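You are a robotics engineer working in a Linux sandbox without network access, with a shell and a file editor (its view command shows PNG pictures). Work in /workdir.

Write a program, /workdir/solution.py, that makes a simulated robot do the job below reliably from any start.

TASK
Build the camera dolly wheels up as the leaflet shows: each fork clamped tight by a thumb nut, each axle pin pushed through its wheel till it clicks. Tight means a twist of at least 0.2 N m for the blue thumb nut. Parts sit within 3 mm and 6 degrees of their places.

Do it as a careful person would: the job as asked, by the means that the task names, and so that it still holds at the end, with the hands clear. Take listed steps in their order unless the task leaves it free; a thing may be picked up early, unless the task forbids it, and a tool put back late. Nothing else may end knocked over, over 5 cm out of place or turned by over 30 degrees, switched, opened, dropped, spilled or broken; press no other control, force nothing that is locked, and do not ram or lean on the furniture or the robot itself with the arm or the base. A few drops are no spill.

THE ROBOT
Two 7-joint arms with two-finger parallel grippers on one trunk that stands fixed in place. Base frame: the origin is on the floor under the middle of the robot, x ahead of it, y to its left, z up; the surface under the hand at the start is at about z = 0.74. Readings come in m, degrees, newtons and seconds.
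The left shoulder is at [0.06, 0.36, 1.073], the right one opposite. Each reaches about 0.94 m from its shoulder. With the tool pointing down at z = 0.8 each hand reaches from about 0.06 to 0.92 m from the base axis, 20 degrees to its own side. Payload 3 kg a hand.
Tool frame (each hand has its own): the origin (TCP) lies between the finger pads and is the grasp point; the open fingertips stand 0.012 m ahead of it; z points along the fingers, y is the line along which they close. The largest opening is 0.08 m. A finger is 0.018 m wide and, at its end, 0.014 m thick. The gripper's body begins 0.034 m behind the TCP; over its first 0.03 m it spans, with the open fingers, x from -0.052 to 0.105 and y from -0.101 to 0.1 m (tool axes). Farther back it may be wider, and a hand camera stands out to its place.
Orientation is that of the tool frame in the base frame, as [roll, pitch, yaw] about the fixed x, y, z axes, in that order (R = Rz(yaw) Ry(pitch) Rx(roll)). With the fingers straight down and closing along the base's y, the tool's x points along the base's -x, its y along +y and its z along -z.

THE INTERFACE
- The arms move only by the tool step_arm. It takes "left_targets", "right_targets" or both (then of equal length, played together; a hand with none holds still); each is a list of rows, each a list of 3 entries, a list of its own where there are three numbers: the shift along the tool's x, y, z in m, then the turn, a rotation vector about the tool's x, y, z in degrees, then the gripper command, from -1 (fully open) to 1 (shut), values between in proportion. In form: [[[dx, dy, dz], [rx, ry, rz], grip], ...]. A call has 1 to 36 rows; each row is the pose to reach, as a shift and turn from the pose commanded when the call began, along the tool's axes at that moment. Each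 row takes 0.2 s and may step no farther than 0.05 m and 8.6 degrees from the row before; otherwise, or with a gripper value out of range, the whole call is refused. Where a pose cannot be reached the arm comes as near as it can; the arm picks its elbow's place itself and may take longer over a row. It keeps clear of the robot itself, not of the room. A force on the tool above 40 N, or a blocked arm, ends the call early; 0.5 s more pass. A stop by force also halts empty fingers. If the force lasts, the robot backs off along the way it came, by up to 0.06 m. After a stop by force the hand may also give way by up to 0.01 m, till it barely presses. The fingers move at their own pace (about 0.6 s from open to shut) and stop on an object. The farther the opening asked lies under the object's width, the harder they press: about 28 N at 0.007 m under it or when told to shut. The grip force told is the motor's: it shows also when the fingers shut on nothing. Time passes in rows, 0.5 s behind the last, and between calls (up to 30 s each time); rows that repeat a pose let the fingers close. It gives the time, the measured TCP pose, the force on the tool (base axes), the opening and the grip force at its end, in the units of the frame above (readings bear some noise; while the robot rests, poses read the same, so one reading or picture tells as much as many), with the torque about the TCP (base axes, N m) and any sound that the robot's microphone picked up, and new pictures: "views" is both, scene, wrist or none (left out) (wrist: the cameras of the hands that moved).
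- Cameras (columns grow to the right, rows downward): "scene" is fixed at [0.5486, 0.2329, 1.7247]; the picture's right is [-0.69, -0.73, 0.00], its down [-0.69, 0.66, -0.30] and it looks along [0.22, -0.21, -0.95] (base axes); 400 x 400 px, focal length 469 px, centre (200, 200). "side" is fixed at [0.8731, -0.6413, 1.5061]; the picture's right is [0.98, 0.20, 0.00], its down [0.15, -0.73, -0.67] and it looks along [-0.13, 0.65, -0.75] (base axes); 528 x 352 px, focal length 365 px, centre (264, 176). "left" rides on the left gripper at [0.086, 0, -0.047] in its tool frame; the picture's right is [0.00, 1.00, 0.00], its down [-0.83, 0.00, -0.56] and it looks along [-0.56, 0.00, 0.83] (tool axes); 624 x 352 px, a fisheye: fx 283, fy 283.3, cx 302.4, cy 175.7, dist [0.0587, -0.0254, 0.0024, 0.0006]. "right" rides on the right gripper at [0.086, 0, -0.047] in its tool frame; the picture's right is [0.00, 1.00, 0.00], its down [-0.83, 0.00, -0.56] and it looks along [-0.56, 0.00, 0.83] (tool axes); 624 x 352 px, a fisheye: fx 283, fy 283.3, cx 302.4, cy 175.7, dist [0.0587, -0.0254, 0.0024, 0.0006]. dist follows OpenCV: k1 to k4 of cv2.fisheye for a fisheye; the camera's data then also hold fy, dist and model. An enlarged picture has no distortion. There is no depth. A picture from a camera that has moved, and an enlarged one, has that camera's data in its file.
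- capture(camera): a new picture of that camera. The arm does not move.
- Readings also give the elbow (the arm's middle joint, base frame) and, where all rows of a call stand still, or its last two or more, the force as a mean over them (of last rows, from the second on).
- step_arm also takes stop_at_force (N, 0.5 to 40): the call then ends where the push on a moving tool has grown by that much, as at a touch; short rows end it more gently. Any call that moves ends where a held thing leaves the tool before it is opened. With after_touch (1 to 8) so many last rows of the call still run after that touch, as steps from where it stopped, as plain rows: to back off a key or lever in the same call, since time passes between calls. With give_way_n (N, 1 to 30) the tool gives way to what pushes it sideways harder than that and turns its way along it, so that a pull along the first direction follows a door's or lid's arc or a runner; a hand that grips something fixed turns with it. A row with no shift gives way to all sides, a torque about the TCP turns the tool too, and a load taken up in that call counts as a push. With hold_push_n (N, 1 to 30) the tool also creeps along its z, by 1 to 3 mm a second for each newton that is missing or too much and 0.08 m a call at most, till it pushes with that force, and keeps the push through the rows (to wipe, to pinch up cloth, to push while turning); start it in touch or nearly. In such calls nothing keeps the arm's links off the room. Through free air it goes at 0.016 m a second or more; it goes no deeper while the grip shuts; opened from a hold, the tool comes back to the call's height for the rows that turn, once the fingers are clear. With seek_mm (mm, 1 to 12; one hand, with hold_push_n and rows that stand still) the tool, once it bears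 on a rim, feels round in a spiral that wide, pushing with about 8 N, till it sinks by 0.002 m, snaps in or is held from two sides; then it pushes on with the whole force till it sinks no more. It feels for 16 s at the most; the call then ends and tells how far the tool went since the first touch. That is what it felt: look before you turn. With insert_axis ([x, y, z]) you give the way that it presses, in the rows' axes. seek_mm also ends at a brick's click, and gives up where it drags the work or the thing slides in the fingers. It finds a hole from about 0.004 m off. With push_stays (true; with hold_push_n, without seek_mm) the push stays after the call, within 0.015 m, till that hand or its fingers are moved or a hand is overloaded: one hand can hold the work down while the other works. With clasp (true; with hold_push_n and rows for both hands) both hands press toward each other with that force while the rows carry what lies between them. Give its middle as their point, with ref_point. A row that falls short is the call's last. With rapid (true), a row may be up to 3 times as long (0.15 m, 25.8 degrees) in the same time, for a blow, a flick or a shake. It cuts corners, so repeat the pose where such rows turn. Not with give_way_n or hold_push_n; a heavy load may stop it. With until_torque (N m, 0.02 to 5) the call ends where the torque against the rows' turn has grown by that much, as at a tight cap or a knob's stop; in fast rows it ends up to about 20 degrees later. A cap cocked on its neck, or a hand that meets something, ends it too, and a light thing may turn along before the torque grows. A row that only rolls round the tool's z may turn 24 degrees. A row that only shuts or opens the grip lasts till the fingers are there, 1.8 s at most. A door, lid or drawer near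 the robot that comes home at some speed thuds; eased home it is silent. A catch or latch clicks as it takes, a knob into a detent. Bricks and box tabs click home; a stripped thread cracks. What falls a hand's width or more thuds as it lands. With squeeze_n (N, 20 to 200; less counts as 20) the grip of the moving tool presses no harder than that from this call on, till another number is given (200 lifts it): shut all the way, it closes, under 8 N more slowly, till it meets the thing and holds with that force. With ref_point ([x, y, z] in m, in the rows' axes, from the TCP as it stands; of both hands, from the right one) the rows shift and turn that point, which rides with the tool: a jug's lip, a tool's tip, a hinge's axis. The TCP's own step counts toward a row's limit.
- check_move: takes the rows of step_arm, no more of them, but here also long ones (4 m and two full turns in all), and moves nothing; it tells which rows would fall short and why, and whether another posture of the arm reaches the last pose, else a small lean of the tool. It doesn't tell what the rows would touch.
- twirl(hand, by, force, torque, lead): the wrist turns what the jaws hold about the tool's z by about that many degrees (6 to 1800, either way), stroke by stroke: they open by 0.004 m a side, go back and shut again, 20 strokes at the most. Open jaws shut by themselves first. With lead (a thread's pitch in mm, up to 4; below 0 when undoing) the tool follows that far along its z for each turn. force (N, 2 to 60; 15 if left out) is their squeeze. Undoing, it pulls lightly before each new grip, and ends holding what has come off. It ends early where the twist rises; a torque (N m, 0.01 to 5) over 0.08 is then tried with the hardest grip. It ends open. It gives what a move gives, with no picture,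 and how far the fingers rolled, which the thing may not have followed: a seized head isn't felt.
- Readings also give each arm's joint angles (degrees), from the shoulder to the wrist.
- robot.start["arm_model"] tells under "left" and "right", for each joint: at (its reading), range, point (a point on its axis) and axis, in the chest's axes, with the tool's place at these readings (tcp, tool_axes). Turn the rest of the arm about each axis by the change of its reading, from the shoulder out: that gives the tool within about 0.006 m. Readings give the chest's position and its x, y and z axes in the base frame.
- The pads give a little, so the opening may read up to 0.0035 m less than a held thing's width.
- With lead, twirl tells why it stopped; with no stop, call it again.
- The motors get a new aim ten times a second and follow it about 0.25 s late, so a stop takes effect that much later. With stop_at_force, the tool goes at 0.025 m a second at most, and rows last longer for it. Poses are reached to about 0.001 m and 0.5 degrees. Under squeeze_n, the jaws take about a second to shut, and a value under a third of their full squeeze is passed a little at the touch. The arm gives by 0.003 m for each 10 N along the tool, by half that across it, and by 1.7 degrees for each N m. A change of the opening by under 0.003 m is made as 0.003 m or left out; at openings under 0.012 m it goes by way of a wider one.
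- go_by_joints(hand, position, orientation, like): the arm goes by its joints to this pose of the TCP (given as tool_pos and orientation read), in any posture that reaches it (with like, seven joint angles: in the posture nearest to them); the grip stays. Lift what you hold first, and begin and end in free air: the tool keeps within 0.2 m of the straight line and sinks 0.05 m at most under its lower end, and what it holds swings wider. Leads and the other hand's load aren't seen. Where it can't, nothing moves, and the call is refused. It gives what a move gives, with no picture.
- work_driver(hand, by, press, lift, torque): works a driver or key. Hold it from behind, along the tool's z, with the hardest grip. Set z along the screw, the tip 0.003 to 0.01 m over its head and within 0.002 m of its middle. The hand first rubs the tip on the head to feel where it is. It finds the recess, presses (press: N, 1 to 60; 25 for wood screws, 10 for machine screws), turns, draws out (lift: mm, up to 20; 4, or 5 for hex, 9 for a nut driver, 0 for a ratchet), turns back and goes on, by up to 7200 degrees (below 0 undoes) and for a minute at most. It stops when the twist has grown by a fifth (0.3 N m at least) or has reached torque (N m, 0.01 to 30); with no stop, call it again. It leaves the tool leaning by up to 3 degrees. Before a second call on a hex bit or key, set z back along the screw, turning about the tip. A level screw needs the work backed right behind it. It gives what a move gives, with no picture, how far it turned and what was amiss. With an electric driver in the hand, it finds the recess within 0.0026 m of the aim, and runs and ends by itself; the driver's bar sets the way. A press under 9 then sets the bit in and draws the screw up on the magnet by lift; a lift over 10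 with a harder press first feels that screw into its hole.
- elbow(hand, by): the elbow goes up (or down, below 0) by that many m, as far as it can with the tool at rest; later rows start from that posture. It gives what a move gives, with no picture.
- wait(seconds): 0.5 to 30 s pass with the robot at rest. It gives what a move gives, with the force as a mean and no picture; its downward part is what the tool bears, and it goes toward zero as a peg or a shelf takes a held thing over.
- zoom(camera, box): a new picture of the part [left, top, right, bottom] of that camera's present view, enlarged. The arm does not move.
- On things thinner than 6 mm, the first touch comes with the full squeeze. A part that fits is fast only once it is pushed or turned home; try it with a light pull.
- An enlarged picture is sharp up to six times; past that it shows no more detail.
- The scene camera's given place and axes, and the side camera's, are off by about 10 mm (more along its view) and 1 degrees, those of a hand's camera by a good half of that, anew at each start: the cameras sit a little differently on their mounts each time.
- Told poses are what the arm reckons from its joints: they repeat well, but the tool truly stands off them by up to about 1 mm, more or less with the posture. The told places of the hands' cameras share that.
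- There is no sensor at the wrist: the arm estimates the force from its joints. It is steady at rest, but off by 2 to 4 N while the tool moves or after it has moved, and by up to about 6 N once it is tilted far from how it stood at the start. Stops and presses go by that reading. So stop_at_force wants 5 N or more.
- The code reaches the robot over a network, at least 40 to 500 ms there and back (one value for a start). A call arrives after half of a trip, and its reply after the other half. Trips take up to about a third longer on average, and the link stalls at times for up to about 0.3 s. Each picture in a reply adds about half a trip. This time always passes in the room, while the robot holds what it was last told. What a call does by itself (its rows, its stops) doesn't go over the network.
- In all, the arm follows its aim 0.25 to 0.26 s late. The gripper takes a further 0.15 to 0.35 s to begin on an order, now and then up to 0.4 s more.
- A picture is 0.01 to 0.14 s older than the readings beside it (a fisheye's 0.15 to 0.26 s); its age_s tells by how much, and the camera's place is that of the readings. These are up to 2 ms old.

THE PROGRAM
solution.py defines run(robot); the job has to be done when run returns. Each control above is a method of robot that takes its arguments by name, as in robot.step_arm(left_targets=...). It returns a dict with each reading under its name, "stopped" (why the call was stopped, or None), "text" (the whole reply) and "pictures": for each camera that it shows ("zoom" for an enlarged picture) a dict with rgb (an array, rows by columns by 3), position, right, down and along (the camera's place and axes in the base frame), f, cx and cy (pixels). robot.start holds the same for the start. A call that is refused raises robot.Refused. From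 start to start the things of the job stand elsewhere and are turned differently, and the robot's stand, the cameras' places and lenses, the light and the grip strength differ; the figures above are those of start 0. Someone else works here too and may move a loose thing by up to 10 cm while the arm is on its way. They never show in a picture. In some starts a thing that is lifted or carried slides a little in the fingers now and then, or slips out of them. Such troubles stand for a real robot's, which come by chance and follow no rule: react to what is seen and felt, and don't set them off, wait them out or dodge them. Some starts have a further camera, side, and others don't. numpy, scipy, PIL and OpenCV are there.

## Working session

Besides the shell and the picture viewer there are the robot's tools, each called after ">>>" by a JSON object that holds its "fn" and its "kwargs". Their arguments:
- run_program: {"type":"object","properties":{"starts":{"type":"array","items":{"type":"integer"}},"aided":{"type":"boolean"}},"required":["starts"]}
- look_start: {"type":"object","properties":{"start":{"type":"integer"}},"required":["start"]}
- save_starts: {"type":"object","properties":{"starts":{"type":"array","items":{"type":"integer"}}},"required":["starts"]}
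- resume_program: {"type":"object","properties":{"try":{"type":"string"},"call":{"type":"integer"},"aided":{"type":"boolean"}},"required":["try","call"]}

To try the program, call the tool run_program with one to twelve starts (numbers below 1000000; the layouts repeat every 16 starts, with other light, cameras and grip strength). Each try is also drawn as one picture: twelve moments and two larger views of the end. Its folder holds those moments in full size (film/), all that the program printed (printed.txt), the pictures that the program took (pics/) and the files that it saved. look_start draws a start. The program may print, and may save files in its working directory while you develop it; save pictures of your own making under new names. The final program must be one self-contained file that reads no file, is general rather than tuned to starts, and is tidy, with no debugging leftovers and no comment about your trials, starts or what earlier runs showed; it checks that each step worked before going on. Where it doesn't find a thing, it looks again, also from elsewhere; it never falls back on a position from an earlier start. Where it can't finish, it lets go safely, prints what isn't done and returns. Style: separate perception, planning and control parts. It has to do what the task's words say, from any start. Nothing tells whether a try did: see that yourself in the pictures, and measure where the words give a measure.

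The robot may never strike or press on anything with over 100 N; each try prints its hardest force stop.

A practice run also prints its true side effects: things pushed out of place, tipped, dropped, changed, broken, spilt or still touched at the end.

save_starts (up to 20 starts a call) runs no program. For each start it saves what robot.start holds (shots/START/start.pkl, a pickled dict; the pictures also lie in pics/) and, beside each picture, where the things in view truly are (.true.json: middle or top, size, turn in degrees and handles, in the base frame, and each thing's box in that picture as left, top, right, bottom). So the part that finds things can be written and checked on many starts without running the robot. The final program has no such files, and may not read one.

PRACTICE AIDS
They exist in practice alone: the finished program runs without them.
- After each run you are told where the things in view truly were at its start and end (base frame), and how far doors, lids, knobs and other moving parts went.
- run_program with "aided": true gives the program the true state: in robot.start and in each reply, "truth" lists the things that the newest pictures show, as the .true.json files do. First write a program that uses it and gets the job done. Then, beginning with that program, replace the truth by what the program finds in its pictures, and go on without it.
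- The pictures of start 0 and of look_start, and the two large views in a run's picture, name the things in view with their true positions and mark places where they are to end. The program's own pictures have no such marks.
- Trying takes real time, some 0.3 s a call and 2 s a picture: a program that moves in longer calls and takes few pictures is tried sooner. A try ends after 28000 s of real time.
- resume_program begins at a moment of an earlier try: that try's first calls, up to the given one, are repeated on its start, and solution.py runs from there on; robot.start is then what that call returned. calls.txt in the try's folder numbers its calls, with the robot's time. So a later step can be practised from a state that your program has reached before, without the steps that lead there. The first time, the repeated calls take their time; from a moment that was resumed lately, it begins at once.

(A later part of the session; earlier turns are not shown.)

```bash
cd /workdir && cat src/00_head.py src/10_shapes.py src/20_vision.py
```

```text
"""Builds the camera dolly wheels up: forks, thumb nuts, wheels, axle pins, in the leaflet's order.

Lengths are in mm and angles in degrees; a pose is a 4 x 4 matrix in the robot's base frame.
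The parts of this file: geometry, part shapes, perception, planning, control and the job itself.
"""
import itertools

import cv2
import numpy as np
from scipy.optimize import least_squares
from scipy.spatial.transform import Rotation

# ----------------------------------------------------------------------------------------------
# Geometry
# ----------------------------------------------------------------------------------------------

X, Y, Z = np.eye(3)


def pose(place=(0, 0, 0), yaw=0.0, rotation=None):
    result = np.eye(4)
    c, s = np.cos(np.radians(yaw)), np.sin(np.radians(yaw))
    result[:3, :3] = [[c, -s, 0], [s, c, 0], [0, 0, 1]] if rotation is None else rotation
    result[:3, 3] = place
    return result


def turn(vector):
    """The pose that turns by a rotation vector."""
    return pose(rotation=cv2.Rodrigues(np.radians(np.asarray(vector, float)))[0])


def inverse(frame):
    return pose(-frame[:3, :3].T @ frame[:3, 3], rotation=frame[:3, :3].T)


def apply(frame, points):
    return np.asarray(points, float) @ frame[:3, :3].T + frame[:3, 3]


def shifted(frame, shift):
    """The pose moved along the base's axes."""
    return pose(shift) @ frame


def nudged(frame, step):
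    """The pose moved by three shifts and three turns along its own axes."""
    return frame @ pose(step[:3]) @ turn(step[3:])


def difference(start, end):
    """The step that nudges one pose into the other."""
    between = inverse(start) @ end
    return np.r_[between[:3, 3], Rotation.from_matrix(between[:3, :3]).as_rotvec(degrees=True)]


def bearing(vector):
    return np.degrees(np.arctan2(vector[1], vector[0]))


def yaw_of(frame):
    return bearing(frame[:3, 0])


def wrapped(angle):
    return (angle + 180.0) % 360.0 - 180.0


def unit(vectors):
    return vectors / (np.linalg.norm(vectors, axis=-1, keepdims=True) + 1e-12)


def apart(first, second):
    """Distance between two poses, seen from above."""
    return np.linalg.norm(first[:2, 3] - second[:2, 3])


def tool_pose(place, heading, lean=0.0):
    """Fingers down, the hand's camera looking along the heading; lean tips the fingers that way."""
    return pose(place, heading) @ turn((0, -lean, 0)) @ pose(rotation=np.diag([-1.0, 1.0, -1.0]))


def heading_of(tool):
    return bearing(tool[:3, 1]) - 90.0


# ----------------------------------------------------------------------------------------------
# Part shapes
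# ----------------------------------------------------------------------------------------------

TABLE_Z = 740.0
DECK_HALF = (125.0, 90.0)
DECK_TOP = 8.0
STUD_AT = (50.0, 60.0)
STUD_HEIGHT = 13.0
DOWEL_X = 27.0
PLATE_TOP = 4.0
WALLS = ((40.0, 45.0), (65.0, 70.0))
SLOT_X = 55.0
FORK_TOP = 41.0
AXLE_Z = 32.0
NUT_HEIGHT = 16.0
WHEEL_RADIUS = 25.0
PIN_HEAD = 18.0
PIN_SHAFT = 36.0


class Shape:
    """A rigid part as a camera sees it: sharp edges, turned bodies and the solids that hide them."""

    def __init__(self, spacing):
        self.spacing = spacing
        self.rows = np.zeros((0, 13))
        self.sides = np.zeros((0, 14))
        self.boxes = []
        self.rods = []
        self._sketches = {}

    def _add(self, points, tangents, face_a, face_b, sharp):
        columns = np.broadcast_arrays(points, tangents, face_a, face_b)
        flags = np.full((len(points), 1), float(sharp))
        self.rows = np.vstack([self.rows, np.hstack([*columns, flags])])

    def _shares(self, length):
        count = max(1, int(round(length / self.spacing)))
        return (np.arange(count)[:, None] + 0.5) / count

    def edge(self, start, end, face_a, face_b):
        """A straight edge between two faces, given by their normals."""
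        start, span = np.array(start, float), np.subtract(end, start)
        points = start + span * self._shares(np.linalg.norm(span))
        self._add(points, unit(span), face_a, face_b, True)

    def turned(self, origin, axis, profile, sharp=(), sides=True, count=20):
        """A body of revolution with a profile of (height, radius), its inside on the axis's side.

        The rings listed as sharp are edges wherever they show; the others only on the skyline.
        """
        origin, profile = np.array(origin, float), np.array(profile, float)
        first = unit(np.cross(axis, Y if abs(axis[1]) < 0.5 else Z))
        angles = 2 * np.pi * (np.arange(count)[:, None] + 0.5) / count
        radial = np.cos(angles) * first + np.sin(angles) * np.cross(axis, first)
        slopes = unit(np.diff(profile, axis=0))
        faces = [along * radial - outward * axis for along, outward in slopes]
        for k in range(1, len(profile) - 1):
            points = origin + profile[k, 0] * axis + profile[k, 1] * radial
            self._add(points, np.cross(axis, radial), faces[k - 1], faces[k], k in sharp)
        for low, high, slope in zip(profile[:-1], profile[1:], slopes):
            if sides and high[0] - low[0] > 1.5:
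                for spot in low + (high - low) * self._shares(1.5 * np.linalg.norm(high - low)):
                    self.sides = np.vstack([self.sides, np.r_[origin + spot[0] * axis, axis, spot[1], slope,
                                                              np.zeros(5)]])

    def ring(self, centre, axis, radius, count=20):
        """A circle on a flat face."""
        self.turned(centre, axis, [(0, radius + 1), (0, radius), (0, 0)], sharp=(1,), count=count)

    def outline(self, eye):
        """Points and tangents of the edges that show from a place in the part's own frame."""
        sight = unit(eye - self.rows[:, :3])
        facing = np.stack([(sight * self.rows[:, k:k + 3]).sum(1) for k in (6, 9)])
        shows = (facing.max(0) > 0.05) & ((self.rows[:, 12] > 0) | (facing.min(0) < 0.05))
        points, tangents = [self.rows[shows, :3]], [self.rows[shows, 3:6]]
        centre, axis = self.sides[:, :3], self.sides[:, 3:6]
        radius, along, outward = self.sides[:, 6:9].T
        height = ((eye - centre) * axis).sum(1)
        across = eye - centre - height[:, None] * axis
        cosine = (radius + height * outward / along) / (np.linalg.norm(across, axis=1) + 1e-9)
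        grazed = np.abs(cosine) < 0.95
        sine = np.sqrt(1 - np.clip(cosine, -1, 1) ** 2)
        for sign in (-1, 1):
            radial = cosine[:, None] * unit(across) + sign * sine[:, None] * np.cross(axis, unit(across))
            points.append((centre + radius[:, None] * radial)[grazed])
            tangents.append((along[:, None] * axis + outward[:, None] * radial)[grazed])
        points, tangents = np.vstack(points), np.vstack(tangents)
        free = ~self.hides(points, eye)
        return points[free], tangents[free]

    def sketch(self, eye):
        """A thinned outline from about that place, kept for the next time."""
        pitch = 2.0 ** np.round(np.log2(np.linalg.norm(eye) / 7))
        key = tuple(np.round(eye / pitch) * pitch)
        if key not in self._sketches:
            points, tangents = self.outline(np.array(key))
            stride = 1 + len(points) // 120
            self._sketches[key] = points[::stride], tangents[::stride]
        return self._sketches[key]

    def hides(self, points, eye, margin=-0.6):
        """Which points lie behind the part's solids, these grown by the margin."""
        hidden = np.zeros(len(points), bool)
        rays = eye - points + 1e-9
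        for low, high in self.boxes:
            enter, leave = (np.subtract(low, margin) - points) / rays, (np.add(high, margin) - points) / rays
            near, far = np.minimum(enter, leave).max(1), np.maximum(enter, leave).min(1)
            hidden |= (far > np.maximum(near, 0)) & (near < 1)
        for origin, axis, low, high, radius in self.rods:
            height, rise = (points - origin) @ axis, rays @ axis + 1e-9
            enter, leave = (low - margin - height) / rise, (high + margin - height) / rise
            near, far = np.maximum(np.minimum(enter, leave), 0), np.minimum(np.maximum(enter, leave), 1)
            offset, drift = points - origin - np.outer(height, axis), rays - np.outer(rise, axis)
            closest = np.clip(-(offset * drift).sum(1) / (drift * drift).sum(1), near, far)
            hidden |= (far > near) & (np.linalg.norm(offset + closest[:, None] * drift, axis=1) < radius + margin)
        return hidden


def deck_shape(half=(124.9, 89.7), top=7.3, stud=STUD_AT, dowel_x=DOWEL_X, stud_radius=4.0, stud_height=STUD_HEIGHT,
               stud_tip=3.0, dowel_radius=3.0, dowel_height=4.0, dowel_tip=1.85, ring=(8.3, 4.35)):
    """Origin under the middle, x along the long side."""
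    shape = Shape(6.0)
    for sign in (-1, 1):
        for z, face in ((top, Z), (0.3, -Z)):
            shape.edge((-112, sign * half[1], z), (112, sign * half[1], z), face, sign * Y)
            shape.edge((sign * half[0], -77, z), (sign * half[0], 77, z), face, sign * X)
    for radius in ring:
        shape.ring((0, 0, DECK_TOP + 0.3), Z, radius)
    shape.spacing = 2.5
    for sx, sy in itertools.product((-1, 1), repeat=2):
        foot = np.array([sx * stud[0], sy * stud[1], DECK_TOP])
        shape.turned(foot, Z, [(0, 0), (0, stud_radius), (stud_height - 1.0, stud_radius), (stud_height, stud_tip),
                               (stud_height, 0)], sharp=(3,), count=14)
        shape.rods.append((foot, Z, 0, stud_height - 0.5, stud_radius))
        shape.turned(foot + sx * dowel_x * X, Z, [(0, 0), (0, dowel_radius), (dowel_height - 1.3, dowel_radius),
                                                  (dowel_height, dowel_tip), (dowel_height, 0)],
                     sharp=(2, 3), sides=False, count=10)
    return shape


def fork_shape(tail=-14.0, half=19.0, plate=4.0, dowel_x=DOWEL_X, walls=(40.0, 45.0, 65.0, 70.0), end=70.0,
               wall_half=18.0, top=40.5, axle_z=AXLE_Z, holes=(4.15, 3.2, 4.5), bore_z=3.4):
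    """Origin under the stud's hole, x toward the walls."""
    shape = Shape(3.0)
    for z, face in ((plate, Z), (0.25, -Z)):
        shape.edge((tail, -half, z), (tail, half, z), face, -X)
        for sign in (-1, 1):
            shape.edge((tail, sign * half, z), (walls[0] if z > 1 else end, sign * half, z), face, sign * Y)
    shape.edge((end, -half, 0.25), (end, half, 0.25), -Z, X)
    shape.boxes.append(((tail, -half, 0), (end, half, bore_z)))
    for x, face in zip(walls, (-X, X, -X, X)):
        shape.edge((x, -wall_half, top), (x, wall_half, top), Z, face)
        shape.ring((x, 0, axle_z), face, holes[2], count=12)
        for sign in (-1, 1):
            shape.edge((x, sign * wall_half, 15), (x, sign * wall_half, top), sign * Y, face)
    for inner, outer in (walls[:2], walls[2:]):
        shape.boxes.append(((inner, -wall_half, 0), (outer, wall_half, top)))
        for sign in (-1, 1):
            shape.edge((inner, sign * wall_half, top), (outer, sign * wall_half, top), Z, sign * Y)
    shape.boxes.append(((walls[1], -wall_half, 0), (walls[2], wall_half, 8)))
    shape.ring((0, 0, bore_z), Z, holes[0], count=14)
    shape.ring((dowel_x, 0, bore_z), Z, holes[1], count=12)
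    return shape


def nut_shape(radius=12.7, height=NUT_HEIGHT, boss=(4.0, 9.0), hole=4.25):
    """Origin under the middle, z up."""
    shape = Shape(3.0)
    shape.turned((0, 0, 0), Z, [(boss[0], 0), (boss[0], radius), (height, radius), (height, 0)], sharp=(2,), count=32)
    shape.ring((0, 0, height), Z, hole, count=24)
    shape.rods.append((np.zeros(3), Z, boss[0], height, radius))
    return shape


def wheel_shape(crown=25.1, shoulder=(7.0, 24.55), face=(9.0, 22.4), tyre=(8.5, 16.0), hub=(9.0, 9.5), bore=(9.0, 5.0)):
    """Origin in the middle, x along the axle."""
    shape = Shape(3.0)
    flank = [(face[0], face[1]), (shoulder[0], shoulder[1])]
    profile = [(-face[0], 0)] + [(-a, r) for a, r in flank] + [(0, crown)] + flank[::-1] + [(face[0], 0)]
    shape.turned((0, 0, 0), X, profile, count=48)
    for sign in (-1, 1):
        shape.ring((sign * tyre[0], 0, 0), sign * X, tyre[1], count=24)
        shape.ring((sign * hub[0], 0, 0), sign * X, hub[1], count=16)
        shape.ring((sign * bore[0], 0, 0), sign * X, bore[1], count=12)
    shape.rods.append((np.zeros(3), X, -8.3, 8.3, 23.3))
    return shape


def pin_shape(head=PIN_HEAD, radius=8.0, chamfer=1.0, neck=1.0, shaft=PIN_SHAFT, shaft_radius=3.0, point=(5.5, 1.0)):
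    """Origin where the shaft leaves the head, x toward the head."""
    shape = Shape(2.5)
    shape.turned((0, 0, 0), X, [(0, 0), (0, radius - neck), (neck, radius), (head - chamfer, radius), (head, radius - chamfer), (head, 0)],
                 sharp=(1,), count=24)
    shape.turned((0, 0, 0), X, [(-shaft, 0), (-shaft, point[1]), (point[0] - shaft, shaft_radius), (0, shaft_radius)],
                 count=8)
    shape.rods.append((np.zeros(3), X, 0, head, radius))
    return shape


def finger_shape(opening):
    """What the fingers and the gripper's body hide, in the tool frame."""
    shape = Shape(1.0)
    for sign in (-1, 1):
        for near, far, top, bottom in ((0, 14, -12, 12), (7, 28, -22, -8), (14, 45, -36, -18)):
            ys = sorted(sign * (opening / 2 + y) for y in (near, far))
            shape.boxes.append(((-9, ys[0], top), (9, ys[1], bottom)))
    return shape


SHAPES = {"deck": deck_shape(), "fork": fork_shape(), "nut": nut_shape(), "wheel": wheel_shape(), "pin": pin_shape()}


# ----------------------------------------------------------------------------------------------
# Perception
# ----------------------------------------------------------------------------------------------

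NOMINAL_MOUNT = pose((86.0, 0.0, -47.5), rotation=np.column_stack(
    [Y, unit(np.array([-0.8275, 0, -0.5615])), unit(np.array([-0.5615, 0, 0.8275]))]))
MOUNT_SPREAD = np.array([6.0, 6.0, 6.0, 0.7, 0.7, 0.7])
RESTING = (30.0, 30.0, 0.3, 0.1, 0.1, 30.0)
FREELY = (30.0, 30.0, 10.0, 5.0, 5.0, 30.0)
LOOSELY = (30.0, 30.0, 10.0, 1.0, 1.0, 30.0)
DIRECTIONS = 8


def lens_project(lens, local):
    """Pixels of points given in a camera's own frame."""
    if "dist" not in lens:
        return local[..., :2] / np.maximum(local[..., 2:], 1.0) * lens["f"] + (lens["cx"], lens["cy"])
    off_axis = np.linalg.norm(local[..., :2], axis=-1, keepdims=True) + 1e-9
    angle = np.arctan2(off_axis, local[..., 2:])
    bent = angle * (1 + sum(k * angle ** (2 * n + 2) for n, k in enumerate(lens["dist"])))
    return local[..., :2] / off_axis * bent * (lens["f"], lens["fy"]) + (lens["cx"], lens["cy"])


class View:
    """A hand camera's picture, with the tool's pose, the camera's mount and what may hide a part."""

    def __init__(self, picture, tool, mount, opening):
        self.lens, self.rgb, self.tool = picture, picture["rgb"], tool
        self.remount(mount)
        self.blockers = [(finger_shape(opening), tool)]
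        smooth = cv2.GaussianBlur(self.rgb.astype(np.float32), (0, 0), 0.8)
        self.logs = cv2.split(np.log(smooth + 6.0))
        red, green, blue = cv2.split(np.log(smooth + 14.0))
        self.tone = cv2.merge([(red + green + blue) / 3, 0.9 * (red - green), 0.9 * (blue - green)])
        self.slopes = [cv2.Sobel(self.tone, cv2.CV_32F, *order, scale=1 / 8) for order in ((1, 0), (0, 1))]
        self.grain = 0.002 + float(np.median(np.sqrt((self.slopes[0] ** 2 + self.slopes[1] ** 2).sum(2))))
        self._maps = {}

    def remount(self, mount):
        self.camera = self.tool @ mount
        self._to_camera = inverse(self.camera)

    def project(self, points):
        return lens_project(self.lens, apply(self._to_camera, points))

    def inside(self, pixels, border=3):
        return ((pixels >= border) & (pixels < np.array(self.rgb.shape[1::-1]) - border)).all(-1)

    def scale(self, point):
        """Pixels per mm near a point."""
        return self.lens["f"] / np.linalg.norm(point - self.camera[:3, 3])

    def on_plane(self, pixels, height):
        """Where the rays of pixels meet a level plane."""
        flat = (np.asarray(pixels, float) - (self.lens["cx"], self.lens["cy"])) / self.lens["f"]
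        rays, eye = np.c_[flat, np.ones(len(flat))] @ self.camera[:3, :3].T, self.camera[:3, 3]
        return eye + rays * (height - eye[2]) / np.minimum(rays[:, 2:], -0.05)

    def unblocked(self, points):
        free = np.ones(len(points), bool)
        for shape, frame in self.blockers:
            back = inverse(frame)
            free &= ~shape.hides(apply(back, points), apply(back, self.camera[:3, 3]), margin=0.4)
        return free

    def outline(self, shape, frame, rough=False, blocked=True):
        """The shape's edge points that show, in its own frame, with their pixels and normals."""
        eye = apply(inverse(frame), self.camera[:3, 3])
        points, tangents = shape.sketch(eye) if rough else shape.outline(eye)
        world = apply(frame, points)
        pixels = self.project(world)
        run = self.project(apply(frame, points + tangents)) - pixels
        keep = np.linalg.norm(run, axis=1) > 0.25 * self.scale(frame[:3, 3])
        if blocked:
            keep &= self.inside(pixels) & self.unblocked(world)
        return points[keep], pixels[keep], unit(run[keep])[:, ::-1] * (1, -1)

    def edge_maps(self, slack):
        """For each direction, how clearly an edge lies across it within so many pixels."""
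        if slack not in self._maps:
            angles = np.pi * np.arange(DIRECTIONS) / DIRECTIONS
            xx, xy, yy = ((a * b).sum(2) for a, b in itertools.combinations_with_replacement(self.slopes, 2))
            across = [np.sqrt(np.abs(c * c * xx + 2 * c * s * xy + s * s * yy)).astype(np.float32)
                      for c, s in zip(np.cos(angles), np.sin(angles))]
            disc = cv2.getStructuringElement(cv2.MORPH_ELLIPSE, (2 * slack + 1,) * 2)
            maps = []
            for k in range(DIRECTIONS):
                clear = np.maximum(across[k] - 1.3 * across[k - DIRECTIONS // 2], 0) ** 2
                maps.append(cv2.blur(cv2.dilate(clear / (clear + (3 * self.grain) ** 2), disc), (3, 3)))
            maps = np.array(maps) - 0.5 * np.mean(maps, axis=0)
            maps[:, [0, -1], :] = maps[:, :, [0, -1]] = 0.1
            self._maps[slack] = maps
        return self._maps[slack]

    def nearest_edges(self, pixels, normals, span):
        """For each pixel the offset along its normal to the likeliest edge, and that edge's clearness."""
        steps = np.arange(-np.ceil(span) - 1, np.ceil(span) + 1.1, 0.5)
        spots = (pixels[:, None] + steps[:, None] * normals[:, None]).astype(np.float32)
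        sx, sy = (cv2.remap(slope, spots, None, cv2.INTER_CUBIC, borderMode=cv2.BORDER_REPLICATE)
                  for slope in self.slopes)
        nx, ny = normals[:, 0, None, None], normals[:, 1, None, None]
        across, along = np.linalg.norm(sx * nx + sy * ny, axis=2), np.linalg.norm(sx * ny - sy * nx, axis=2)
        before, middle, after = across[:, :-2], across[:, 1:-1], across[:, 2:]
        clear = np.maximum(middle - along[:, 1:-1], 0) * ((middle >= before) & (middle > after))
        merit = np.sqrt(clear) * np.exp(-0.5 * (steps[1:-1] / (0.7 * span)) ** 2)
        best = np.arange(len(pixels)), merit.argmax(1)
        fraction = (before - after)[best] / (2 * (before - 2 * middle + after)[best] - 1e-9)
        clearness = clear[best] ** 2 / (clear[best] ** 2 + (2.5 * self.grain) ** 2)
        return steps[1:-1][best[1]] + 0.5 * np.clip(fraction, -1, 1), clearness

    def colour_mask(self, kind):
        """Pixels in the colour of the nuts, the wheels' tyres or the pins' heads."""
        red, green, blue = self.logs
        if kind == "nut":
            return (blue - red > 0.5) & (blue - green > 0.15) & (green - red > 0.08)
        if kind == "wheel":
            return (green - red > 0.25) & (green - blue > 0.12)
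        return (red - green > 0.55) & (red - green > 2.2 * (green - blue))


def best_shift(view, shape, frame, axes, half, step, blocked=True):
    """The score and the pose of the shape's best shift along two axes, on a grid."""
    points, pixels, normals = view.outline(shape, frame, rough=True, blocked=blocked)
    world = apply(frame, points)
    if view.inside(pixels).sum() < 12:
        return -1.0, frame
    maps = view.edge_maps(max(1, int(round(0.5 * step * view.scale(frame[:3, 3])))))
    line = np.arange(-(half // step), half // step + 1) * step
    shifts = np.stack(np.meshgrid(line, line), axis=-1).reshape(-1, 2)
    rates = np.stack([view.project(world + axis) - pixels for axis in axes], axis=-1)
    columns, rows = np.rint(pixels[..., None] + rates @ shifts.T).astype(int).transpose(1, 0, 2)
    bins = np.rint(np.arctan2(normals[:, 1], normals[:, 0]) / np.pi * DIRECTIONS).astype(int) % DIRECTIONS
    scores = maps[bins[:, None], rows.clip(0, maps.shape[1] - 1), columns.clip(0, maps.shape[2] - 1)].mean(0)
    return scores.max(), shifted(frame, shifts[scores.argmax()] @ np.array(axes))


def alike(first, second):
    step = difference(first, second)
    return np.linalg.norm(step[:3]) < 5.0 and np.linalg.norm(step[3:]) < 11.0


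def leaders(scored, count, same=alike):
    """The best few of the scored poses that differ from one another."""
    best = []
    for score, frame in sorted(scored, key=lambda item: -item[0]):
        if not any(same(frame, other) for _, other in best):
            best.append((score, frame))
            if len(best) == count:
                break
    return best


def edge_equations(view, shape, frame, span):
    """Weighted rows and right sides that tie a step of the pose to the edges seen."""
    points, pixels, normals = view.outline(shape, frame)
    if len(points) < 8:
        return np.zeros((0, 6)), np.zeros(0)
    scale = view.scale(frame[:3, 3])
    span = max(span * scale, 1.5)
    offsets, clearness = view.nearest_edges(pixels, normals, span)
    pull = np.stack([((view.project(apply(frame, points + 0.1 * axis)) - pixels) * normals).sum(1) / 0.1
                     for axis in (X, Y, Z)], axis=1)
    weights = np.sqrt(clearness / (1 + (offsets / (0.4 * span)) ** 2) ** 2) / max(0.6 * scale, 1.5)
    return np.hstack([pull, np.radians(np.cross(points, pull))]) * weights[:, None], offsets * weights


def support(view, shape, frame, up_to=np.inf):
    """The share of the shape's outline, up to a place along its x, that edges in the picture bear out."""
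    points, pixels, normals = view.outline(shape, frame)
    pixels, normals = pixels[points[:, 0] < up_to], normals[points[:, 0] < up_to]
    if len(pixels) < 20:
        return 0.0
    slack = max(0.45 * view.scale(frame[:3, 3]), 0.9)
    offsets, clearness = view.nearest_edges(pixels, normals, 1.5 * slack)
    return float(np.mean(clearness * np.exp(-0.5 * (offsets / slack) ** 4)))


def fit(view, shape, start, spread, spans=(2.5, 2.0, 1.5, 1.0, 0.8, 0.6, 0.6)):
    """The support and the pose that lays the outline on the picture's edges.

    The spread tells how far each of the pose's own six axes may stray from the start.
    """
    frame, spread = start, np.array(spread, float)
    for span in spans:
        rows, sides = edge_equations(view, shape, frame, span)
        rows, sides = np.vstack([rows, np.diag(1 / spread)]), np.r_[sides, difference(frame, start) / spread]
        frame = nudged(frame, np.linalg.lstsq(rows, sides, rcond=None)[0])
    return support(view, shape, frame), frame
```

```bash
cd /workdir && cat src/25_find.py src/30_planning.py
```

```text
WORK_AREA = ((545.0, -520.0), (965.0, 460.0))
TILE = 44.0
REST_Z = {"deck": 0.0, "fork": 0.0, "nut": 0.0, "wheel": 31.0, "pin": 15.5}
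YAWS = {"deck": np.arange(0, 180, 4), "fork": np.arange(0, 360, 10), "nut": [0], "wheel": np.arange(0, 180, 10),
        "pin": np.arange(0, 360, 12)}
MIDDLES = {"deck": (0, 0, 8), "fork": (28, 0, 15), "nut": (0, 0, 10), "wheel": (0, 0, 0), "pin": (-9, 0, 0)}
RADII = {"deck": 150.0, "fork": 48.0, "nut": 15.0, "wheel": 27.0, "pin": 28.0}
COLOUR_SPOTS = {"nut": [(12 * c, 12 * s, z) for c, s in ((1, 0), (0, 1), (-1, 0), (0, -1)) for z in (7, 11, 14)],
                "wheel": [(x, 24 * np.sin(a), 24 * np.cos(a)) for x in (-5, 5) for a in (-0.9, -0.3, 0.3, 0.9)],
                "pin": [(x, y, 0) for x in (4, 9, 14) for y in (-4, 0, 4)]}
IN_FINGERS = {"fork": (0.7, 10, 10, 15, 0.7, 0.7), "nut": (10, 0.7, 10, 0.7, 15, 0.01),
              "wheel": (0.7, 10, 10, 0.01, 0.7, 0.7), "pin": (10, 0.7, 10, 0.01, 15, 0.7)}
SEEN = 0.42
PLAIN = 0.65


def middle(kind, frame):
    return apply(frame, MIDDLES[kind])


def overlap(kind, first, second):
    """Whether two poses are too near for two parts of a kind."""
    return np.linalg.norm(middle(kind, first) - middle(kind, second)) < 0.5 * RADII[kind] + 12


def in_work_area(place):
    return bool(np.all(place[:2] >= WORK_AREA[0]) and np.all(place[:2] <= WORK_AREA[1]))


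def coloured_share(view, kind, frame):
    """How much of a part shows in its kind's colour; 1 for the kinds that have none."""
    if kind not in COLOUR_SPOTS:
        return 1.0
    pixels = view.project(apply(frame, COLOUR_SPOTS[kind]))
    columns, rows = pixels[view.inside(pixels)].astype(int).T
    return view.colour_mask(kind)[rows, columns].sum() / len(pixels)


def shown_share(view, kind, frame):
    """How much of a part's outline lies in the picture, clear of the fingers."""
    whole, shown = (len(view.outline(SHAPES[kind], frame, True, blocked)[0]) for blocked in (False, True))
    return shown / max(whole, 1)


def tiles(view, kind):
    """Places of the work area, a tile apart, that the view shows and where a part of this kind may lie."""
    if kind in COLOUR_SPOTS:
        pixels = np.argwhere(view.colour_mask(kind)[::2, ::2])[:, ::-1] * 2
        spots = view.on_plane(pixels, TABLE_Z + REST_Z[kind] + 8)[:, :2]
        cells, counts = np.unique(np.round(spots / TILE), axis=0, return_counts=True)
        places = cells[counts >= 4] * TILE
    else:
        places = np.array(list(itertools.product(*(np.arange(low, high, TILE) for low, high in zip(*WORK_AREA)))))
        pixels = view.project(np.c_[places, np.full(len(places), TABLE_Z)])
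        places = places[view.inside(pixels, border=110 if kind == "deck" else 25)]
    return places


def detect(view, kind, spread=RESTING, count=5):
    """Scored poses of the resting parts of a kind that a wide view shows, best first."""
    shape, rest = SHAPES[kind], pose(np.multiply(MIDDLES[kind], (-1, -1, 0)))
    scored = [best_shift(view, shape, pose((*place, TABLE_Z + REST_Z[kind]), yaw) @ rest, (X, Y), 0.56 * TILE, 3.5, False)
              for place in tiles(view, kind) for yaw in YAWS[kind]]
    fitted = [fit(view, shape, frame, spread, (4, 3, 3, 2.5, 2, 1.5, 1, 1)) for _, frame in leaders(scored, 3 * count)]
    if kind == "fork":
        fitted = [(min(score, 1.4 * support(view, shape, frame, WALLS[0][0] - 5)), frame) for score, frame in fitted]
    fitted = [(score, frame) for score, frame in fitted if in_work_area(middle(kind, frame))
              and coloured_share(view, kind, frame) > 0.25 and shown_share(view, kind, frame) > 0.75]
    return leaders(fitted, count, lambda first, second: overlap(kind, first, second))


def relocate(view, kind, frame, spread=RESTING, pivot=None, slack=14.0):
    """The support and the pose of a part that a close view shows near where it is expected."""
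    shape = SHAPES[kind]
    best = fit(view, shape, frame, spread)
    if best[0] < PLAIN:
        pivot = pose(middle(kind, frame) if pivot is None else pivot)
        starts = [pivot @ pose(yaw=yaw) @ inverse(pivot) @ frame for yaw in ([0] if kind == "nut" else range(-15, 16, 3))]
        scored = [best_shift(view, shape, start, (X, Y), slack, 1.5) for start in starts]
        best = max([best] + [fit(view, shape, start, spread) for _, start in leaders(scored, 3)], key=lambda item: item[0])
    return best


def held_pose(view, kind, frame):
    """The support and the pose of a part in the fingers, where it may have slid and swung."""
    shape = SHAPES[kind]
    best = fit(view, shape, frame, IN_FINGERS[kind])
    if best[0] < PLAIN:
        swings = [0] if kind == "wheel" else range(-30, 31, 5)
        starts = [view.tool @ turn(swing * Y) @ inverse(view.tool) @ frame for swing in swings]
        scored = [best_shift(view, shape, start, view.tool[:3, [0, 2]].T, 14.0, 1.5) for start in starts]
        fitted = [fit(view, shape, start, IN_FINGERS[kind]) for _, start in leaders(scored, 4)]
        best = max([best] + fitted, key=lambda item: item[0])
    return best


def along_its_way(view, kind, seat, axis, travel):
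    """The support of a part on its way into a seat, and its step from that seat."""
    spread = np.r_[0.7 + 5 * axis, np.full(3, 1.0)]
    fitted = [fit(view, SHAPES[kind], seat @ pose(way * axis), spread, spans=(1.5, 1.2, 0.8, 0.6, 0.6))
              for way in np.arange(0, travel + 1, 2.0)]
    score, frame = max(fitted, key=lambda item: item[0])
    return score, difference(seat, frame)


def solve_mount(sightings):
    """The camera's mount, the pose of a fork on the table that it saw from several sides, and the misfit."""
    marks = []
    for view, frame in sightings:
        points, pixels, _ = view.outline(SHAPES["fork"], frame, rough=True)
        marks.append((view, points, pixels, view.scale(frame[:3, 3])))
    first = sightings[0][1]

    def poses(step):
        return nudged(NOMINAL_MOUNT, step[:6]), pose((*step[6:8], TABLE_Z), step[8])

    def misfits(step):
        mount, fork = poses(step)
        errors = [(lens_project(view.lens, apply(inverse(view.tool @ mount) @ fork, points)) - pixels).ravel() / scale
                  for view, points, pixels, scale in marks]
        return np.concatenate([0.6 * step[:6] / MOUNT_SPREAD] + errors)

    result = least_squares(misfits, np.r_[np.zeros(6), first[:2, 3], yaw_of(first)])
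    return *poses(result.x), np.sqrt(np.mean(result.fun ** 2))


# ----------------------------------------------------------------------------------------------
# Planning
# ----------------------------------------------------------------------------------------------

SHOULDER = (60.0, 360.0, 1073.0)
WRIST_BACK = 207.0
WRIST_ASIDE = 88.0
ARM_SPAN = 703.0
ROLL_MIDDLE = -45.0
ROLL_SPAN = 150.0


class Reach:
    """Which tool poses an arm can take, and lines between them that keep its wrist in range."""

    def __init__(self, sign):
        self.sign = sign
        self.shoulder = np.array(SHOULDER) * (1, sign, 1)

    def excess(self, tool):
        """By how much a pose lies too far out; negative if it is within reach."""
        offset = apply(tool, -WRIST_BACK * Z) - self.shoulder
        along = offset @ tool[:3, 2]
        return np.hypot(along, np.linalg.norm(offset - along * tool[:3, 2]) - WRIST_ASIDE) - ARM_SPAN

    def middle_heading(self, tool):
        return bearing(tool[:3, 3] - self.shoulder) + self.sign * ROLL_MIDDLE

    def roll(self, tool):
        """The wrist's roll from the middle of its range, counted like a heading."""
        return wrapped(heading_of(tool) - self.middle_heading(tool))

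    def allows(self, *tools):
        return all(self.excess(tool) <= 0 and abs(self.roll(tool)) <= ROLL_SPAN for tool in tools)

    def path(self, corners, stride):
        """Poses along straight lines through the corners, in steps that the robot takes."""
        poses = []
        for start, end in zip(corners[:-1], corners[1:]):
            first, last = (self.middle_heading(tool) + self.roll(tool) for tool in (start, end))
            tilt_from, tilt_to = inverse(pose(start[:3, 3], first)) @ start, inverse(pose(end[:3, 3], last)) @ end
            tilt, shift = difference(tilt_from, tilt_to), end[:3, 3] - start[:3, 3]
            count = max(np.linalg.norm(shift) / stride, np.hypot(last - first, 1.1 * np.linalg.norm(tilt)) / 8)
            count = int(np.ceil(count - 1e-6))
            for share in np.arange(1, count + 1) / max(count, 1):
                frame = pose(start[:3, 3] + share * shift, first + share * (last - first))
                poses.append(frame @ nudged(tilt_from, share * tilt))
        return poses or [corners[-1]]
```

```bash
cd /workdir && cat src/35_plans.py src/40_control.py
```

```text
STEPS = ("fork", "nut", "wheel", "pin")
SEATS = {"fork": pose(), "nut": pose((0, 0, PLATE_TOP)), "wheel": pose((SLOT_X, 0, AXLE_Z)),
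         "pin": pose((WALLS[1][1], 0, AXLE_Z))}
GRIPS = {"fork": [tool_pose((SLOT_X, 0, 30.0), heading) for heading in (90, -90)],
         "nut": [tool_pose((0, 0, 15.5), 0)],
         "wheel": [tool_pose((0, 0, 23.0), 90)],
         "pin": [tool_pose((PIN_HEAD / 2, 0, 6.5), 180)]}
WIDTHS = {"fork": 30.0, "nut": 25.0, "wheel": 18.0, "pin": 15.0}
OPENINGS = {"fork": 48.0, "nut": 40.0, "wheel": 32.0, "pin": 28.0}
SEAT_YAWS = {"fork": (0,), "nut": (90, -90), "wheel": (0, 180), "pin": (0,)}
HOVERS = {"fork": (-28, 0, -22), "nut": (-12, 0, -24), "wheel": (-22, 0, -42), "pin": (-35, 0, -48)}
LOOK_HEIGHT = 62.0
HAND_BOXES = (((-52, -101, -110), (52, 101, -34)), ((0, -35, -80), (105, 35, -34)))
DRAG_RADIUS = 130.0


class Site:
    """One corner of the deck, with the kinds of part that are mounted there."""

    def __init__(self, end, side):
        self.offset = pose((end * STUD_AT[0], side * STUD_AT[1], DECK_TOP), 0 if end > 0 else 180)
        self.name = ("near " if side > 0 else "far ") + ("left" if end > 0 else "right")
        self.parts = []


class Bench:
    """What is known of the things on the table."""

    def __init__(self):
        self.deck = None
        self.sites = [Site(end, side) for side in (1, -1) for end in (1, -1)]
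        self.loose = {kind: [] for kind in STEPS}
        self.racks = np.zeros((0, 3))

    def seat(self, site, kind="fork"):
        return self.deck @ site.offset @ SEATS[kind]

    def due(self, kind):
        """The sites that are ready for a part of this kind."""
        return [site for site in self.sites if len(site.parts) == STEPS.index(kind)]

    def forget(self, kind, part):
        self.loose[kind] = [other for other in self.loose[kind] if other is not part]

    def mark_racks(self):
        """Notes the room that the racks take round the wheels and pins that stand in them."""
        for kind, xs, ys, top in (("wheel", (-30, 30), (-42, 42), 24), ("pin", (-62, 46), (-30, 30), 9)):
            grid = [(x, y, top - REST_Z[kind]) for x in np.linspace(*xs, 11) for y in np.linspace(*ys, 9)]
            self.racks = np.vstack([self.racks] + [apply(part, grid) for part in self.loose[kind]])

    def obstacles(self, without=None):
        """Points on everything but one loose part."""
        things = [("deck", self.deck)] + [(kind, self.seat(site, kind)) for site in self.sites for kind in site.parts]
        things += [(kind, part) for kind in STEPS for part in self.loose[kind] if part is not without]
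        return np.vstack([self.racks] + [apply(frame, SHAPES[kind].rows[:, :3]) for kind, frame in things])


def clearance(tool, opening, obstacles):
    """The least room between the hand and the obstacles that it passes on its way down."""
    points = apply(inverse(tool), obstacles)
    gaps = [np.maximum(np.maximum(low - points, points - high), 0) for low, high in np.array(
        finger_shape(opening).boxes + list(HAND_BOXES))]
    return np.linalg.norm(gaps, axis=2).min()


def same_poses(kind, part):
    """Poses that a round part cannot be told from, each with how little it is liked for a grasp."""
    if kind == "nut":
        return [(pose(part[:3, 3], yaw), 0.0) for yaw in range(0, 360, 15)]
    if kind == "wheel":
        options = []
        for frame in (pose(part[:3, 3], yaw_of(part) + flip) for flip in (0, 180)):
            options += [(frame @ turn(lean * X), abs(lean) / 4) for lean in range(-45, 16, 5)]
        return options
    return [(part, 0.0)]


def grasps(reach, kind, part, obstacles):
    """The grips of a loose part that an arm can take: cost, the tool's pose and that pose on the part."""
    options = []
    for frame, cost in same_poses(kind, part):
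        for grip in GRIPS[kind]:
            tool = frame @ grip
            if reach.allows(tool, tool @ pose(-LOOK_HEIGHT * Z), shifted(tool, 30 * Z)):
                room = clearance(tool, OPENINGS[kind], obstacles)
                options.append((cost + 0.5 * max(0, 12 - room) ** 2 + abs(reach.roll(tool) + reach.sign * ROLL_MIDDLE) / 30, tool, grip))
    return options


def placings(reach, kind, seat, grip):
    """The turns of a part about the vertical with which an arm can bring it to its seat, each with a cost."""
    options = []
    for yaw in SEAT_YAWS[kind]:
        tool = seat @ pose(yaw=yaw) @ grip
        if reach.allows(tool, tool @ pose(HOVERS[kind])):
            roll = reach.roll(tool)
            options.append((-roll / 10 if kind == "nut" else abs(roll + reach.sign * ROLL_MIDDLE) / 30, yaw))
    return options


def next_move(bench, arms, kind, active):
    """The cheapest way to mount one more part of a kind: the arm, the loose part and the site."""
    moves = []
    for arm, part in itertools.product(arms, bench.loose[kind]):
        place = middle(kind, part)
        for (cost, _, grip), site in itertools.product(grasps(arm.reach, kind, part, bench.obstacles(part)), bench.due(kind)):
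            seat = bench.seat(site, kind)
            if placings(arm.reach, kind, seat, grip):
                across = sum(max(0, -arm.reach.sign * (spot[1] - bench.deck[1, 3])) for spot in (place, seat[:3, 3]))
                aside = abs(place[1] - bench.deck[1, 3]) if kind == "fork" else 10 * (arm is not active)
                moves.append((cost + across + aside + seat[0, 3] / 20, arm, part, site))
    return min(moves, key=lambda move: move[0])[1:] if moves else None


def site_excess(deck, site, reaches):
    """By how much the work at a site lies beyond the arm on its side."""
    frame = deck @ site.offset
    reach = max(reaches, key=lambda reach: reach.sign * frame[1, 0])
    return max(reach.excess(tool_pose(apply(frame, spot) + lead * X, 0)) for spot, lead in (((0, 0, 19), 6), ((SLOT_X, 0, 30), 6)))


def dragged(deck, stud, shift, steps=5):
    """The deck's poses as one of its studs is pulled along a straight line."""
    poses = []
    for _ in range(steps):
        lever, step = deck[:3, :3] @ (stud * (1, 1, 0)), np.r_[shift, 0] / steps
        yaw = np.degrees(np.cross(lever, step)[2] / (DRAG_RADIUS ** 2 + lever @ lever))
        deck = pose(deck[:3, 3] + lever + step, yaw_of(deck) + yaw) @ pose(stud * (-1, -1, 0))
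        poses.append(deck)
    return poses


def intrusion(decks, points, margin):
    """How far the deck, grown by a margin, runs into a set of points."""
    depths = [(np.add(DECK_HALF, margin) - np.abs(apply(inverse(deck), points)[:, :2])).min(1) for deck in decks]
    return np.max(depths, initial=0.0)


def next_drag(bench, arms, kind):
    """The pull that best brings the sites within reach: the arm, the site whose stud it holds, the shift."""
    reaches = [arm.reach for arm in arms]
    loose = [apply(part, SHAPES[other].rows[::4, :3]) for other in ("fork", "nut") for part in bench.loose[other]]
    pulls = []
    for arm, site in itertools.product(arms, bench.sites):
        held = tool_pose(apply(bench.seat(site), 17 * Z), 0)
        if arm.reach.excess(held) > 0:
            continue
        for shift in itertools.product(range(-170, 11, 10), range(-80, 81, 10)):
            decks = dragged(bench.deck, site.offset[:3, 3], shift)
            excesses = {other: site_excess(decks[-1], other, reaches) for other in bench.sites}
            if min(excesses[other] for other in bench.due(kind)) > -3 or decks[-1][0, 3] < WORK_AREA[0][0] + 110:
                continue
            cost = sum(30 + excess for excess in excesses.values() if excess > -3) + 0.1 * np.hypot(*shift)
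            cost += 1.5 * sum(intrusion(decks, points, 8) for points in loose) + 10 * intrusion(decks, bench.racks, 4)
            cost += 0.3 * abs(yaw_of(decks[-1]) - 90) + 0.1 * max(0, -arm.reach.sign * held[1, 3])
            pulls.append((cost, arm, site, np.r_[shift, 0.0]))
    return min(pulls, key=lambda pull: pull[0])[1:] if pulls else None


# ----------------------------------------------------------------------------------------------
# Control
# ----------------------------------------------------------------------------------------------

CRUISE_Z = 850.0
FULL_OPENING = 80.0


class Mishap(Exception):
    """A step went wrong in a way that a fresh look and another go may mend."""


class Arm:
    """One arm with its gripper and its camera."""

    def __init__(self, robot, side):
        self.robot, self.side = robot, side
        self.reach = Reach(1 if side == "left" else -1)
        self.lens = robot.start["pictures"][side]
        self.mount = NOMINAL_MOUNT
        self.grip = -1.0
        self._read(robot.start)

    def _read(self, reply):
        rotation = Rotation.from_euler("xyz", reply[self.side + "_orientation"], degrees=True).as_matrix()
        self.tool = pose(1000 * np.array(reply[self.side + "_tool_pos"]), rotation=rotation)
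        self.width = 1000 * reply[self.side + "_width"]
        self.force = np.array(reply[self.side + "_force"])
        self.wrist = reply[self.side + "_joint angles"][6]
        self.stopped, self.text = reply.get("stopped"), reply.get("text", "")

    def play(self, steps, **options):
        """Runs one call of steps, each from the pose commanded now; true if nothing stopped it."""
        rows = [[(np.array(step[:3]) / 1000).tolist(), np.array(step[3:], float).tolist(), self.grip] for step in steps]
        self._read(self.robot.step_arm(**{self.side + "_targets": rows}, views="none", **options))
        return not self.stopped

    def follow(self, poses, **options):
        """Runs through poses and comes to rest at the last; true if nothing stopped it."""
        poses, start = list(poses) + [poses[-1]], self.tool
        for first in range(0, len(poses), 20):
            batch = poses[first:first + 20]
            if not self.play([difference(start, frame) for frame in batch], **options):
                return False
            start = batch[-1]
        return True

    def move(self, *targets, stride=35.0):
        """Straight lines through free air."""
        if not self.follow(self.reach.path([self.tool, *targets], stride)):
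            raise Mishap(f"the {self.side} arm was stopped: {self.stopped}")

    def travel(self, target, height=CRUISE_Z):
        """Up to a clear height, across, and down to the target."""
        corners = [shifted(end, max(0.0, height - end[2, 3]) * Z) for end in (self.tool, target)]
        self.move(*corners, target)

    def feel(self, target, force):
        """Slowly along a line till the target or a touch; how far short of the target it ended."""
        self.follow(self.reach.path([self.tool, target], 4.0), stop_at_force=force)
        return np.linalg.norm(target[:3, 3] - self.tool[:3, 3])

    def lift(self, height):
        self.move(shifted(self.tool, height * Z), stride=15.0)

    def jaws(self, opening):
        self.grip = float(np.clip(1 - 2 * opening / FULL_OPENING, -1, 1))
        self.play([np.zeros(6)] * 2)

    def aimed(self, point, distance, heading, lean=0.0):
        """The tool pose from which the camera looks straight at a point."""
        tool = tool_pose((0, 0, 0), heading, lean)
        return shifted(tool, point - apply(tool @ self.mount, distance * Z))

    def look(self, point, radius):
        """An enlarged view of what lies within a radius of a point."""
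        local = apply(inverse(self.tool @ self.mount), point)
        size = np.array(self.lens["rgb"].shape[1::-1])
        half = int(np.clip(self.lens["f"] * np.arctan2(radius, np.linalg.norm(local)), 50, size[1] // 2 - 1))
        middle = np.clip(lens_project(self.lens, local).astype(int), half, size - half)
        reply = self.robot.zoom(camera=self.side, box=np.r_[middle - half, middle + half].tolist())
        return View(reply["pictures"]["zoom"], self.tool, self.mount, self.width)
```

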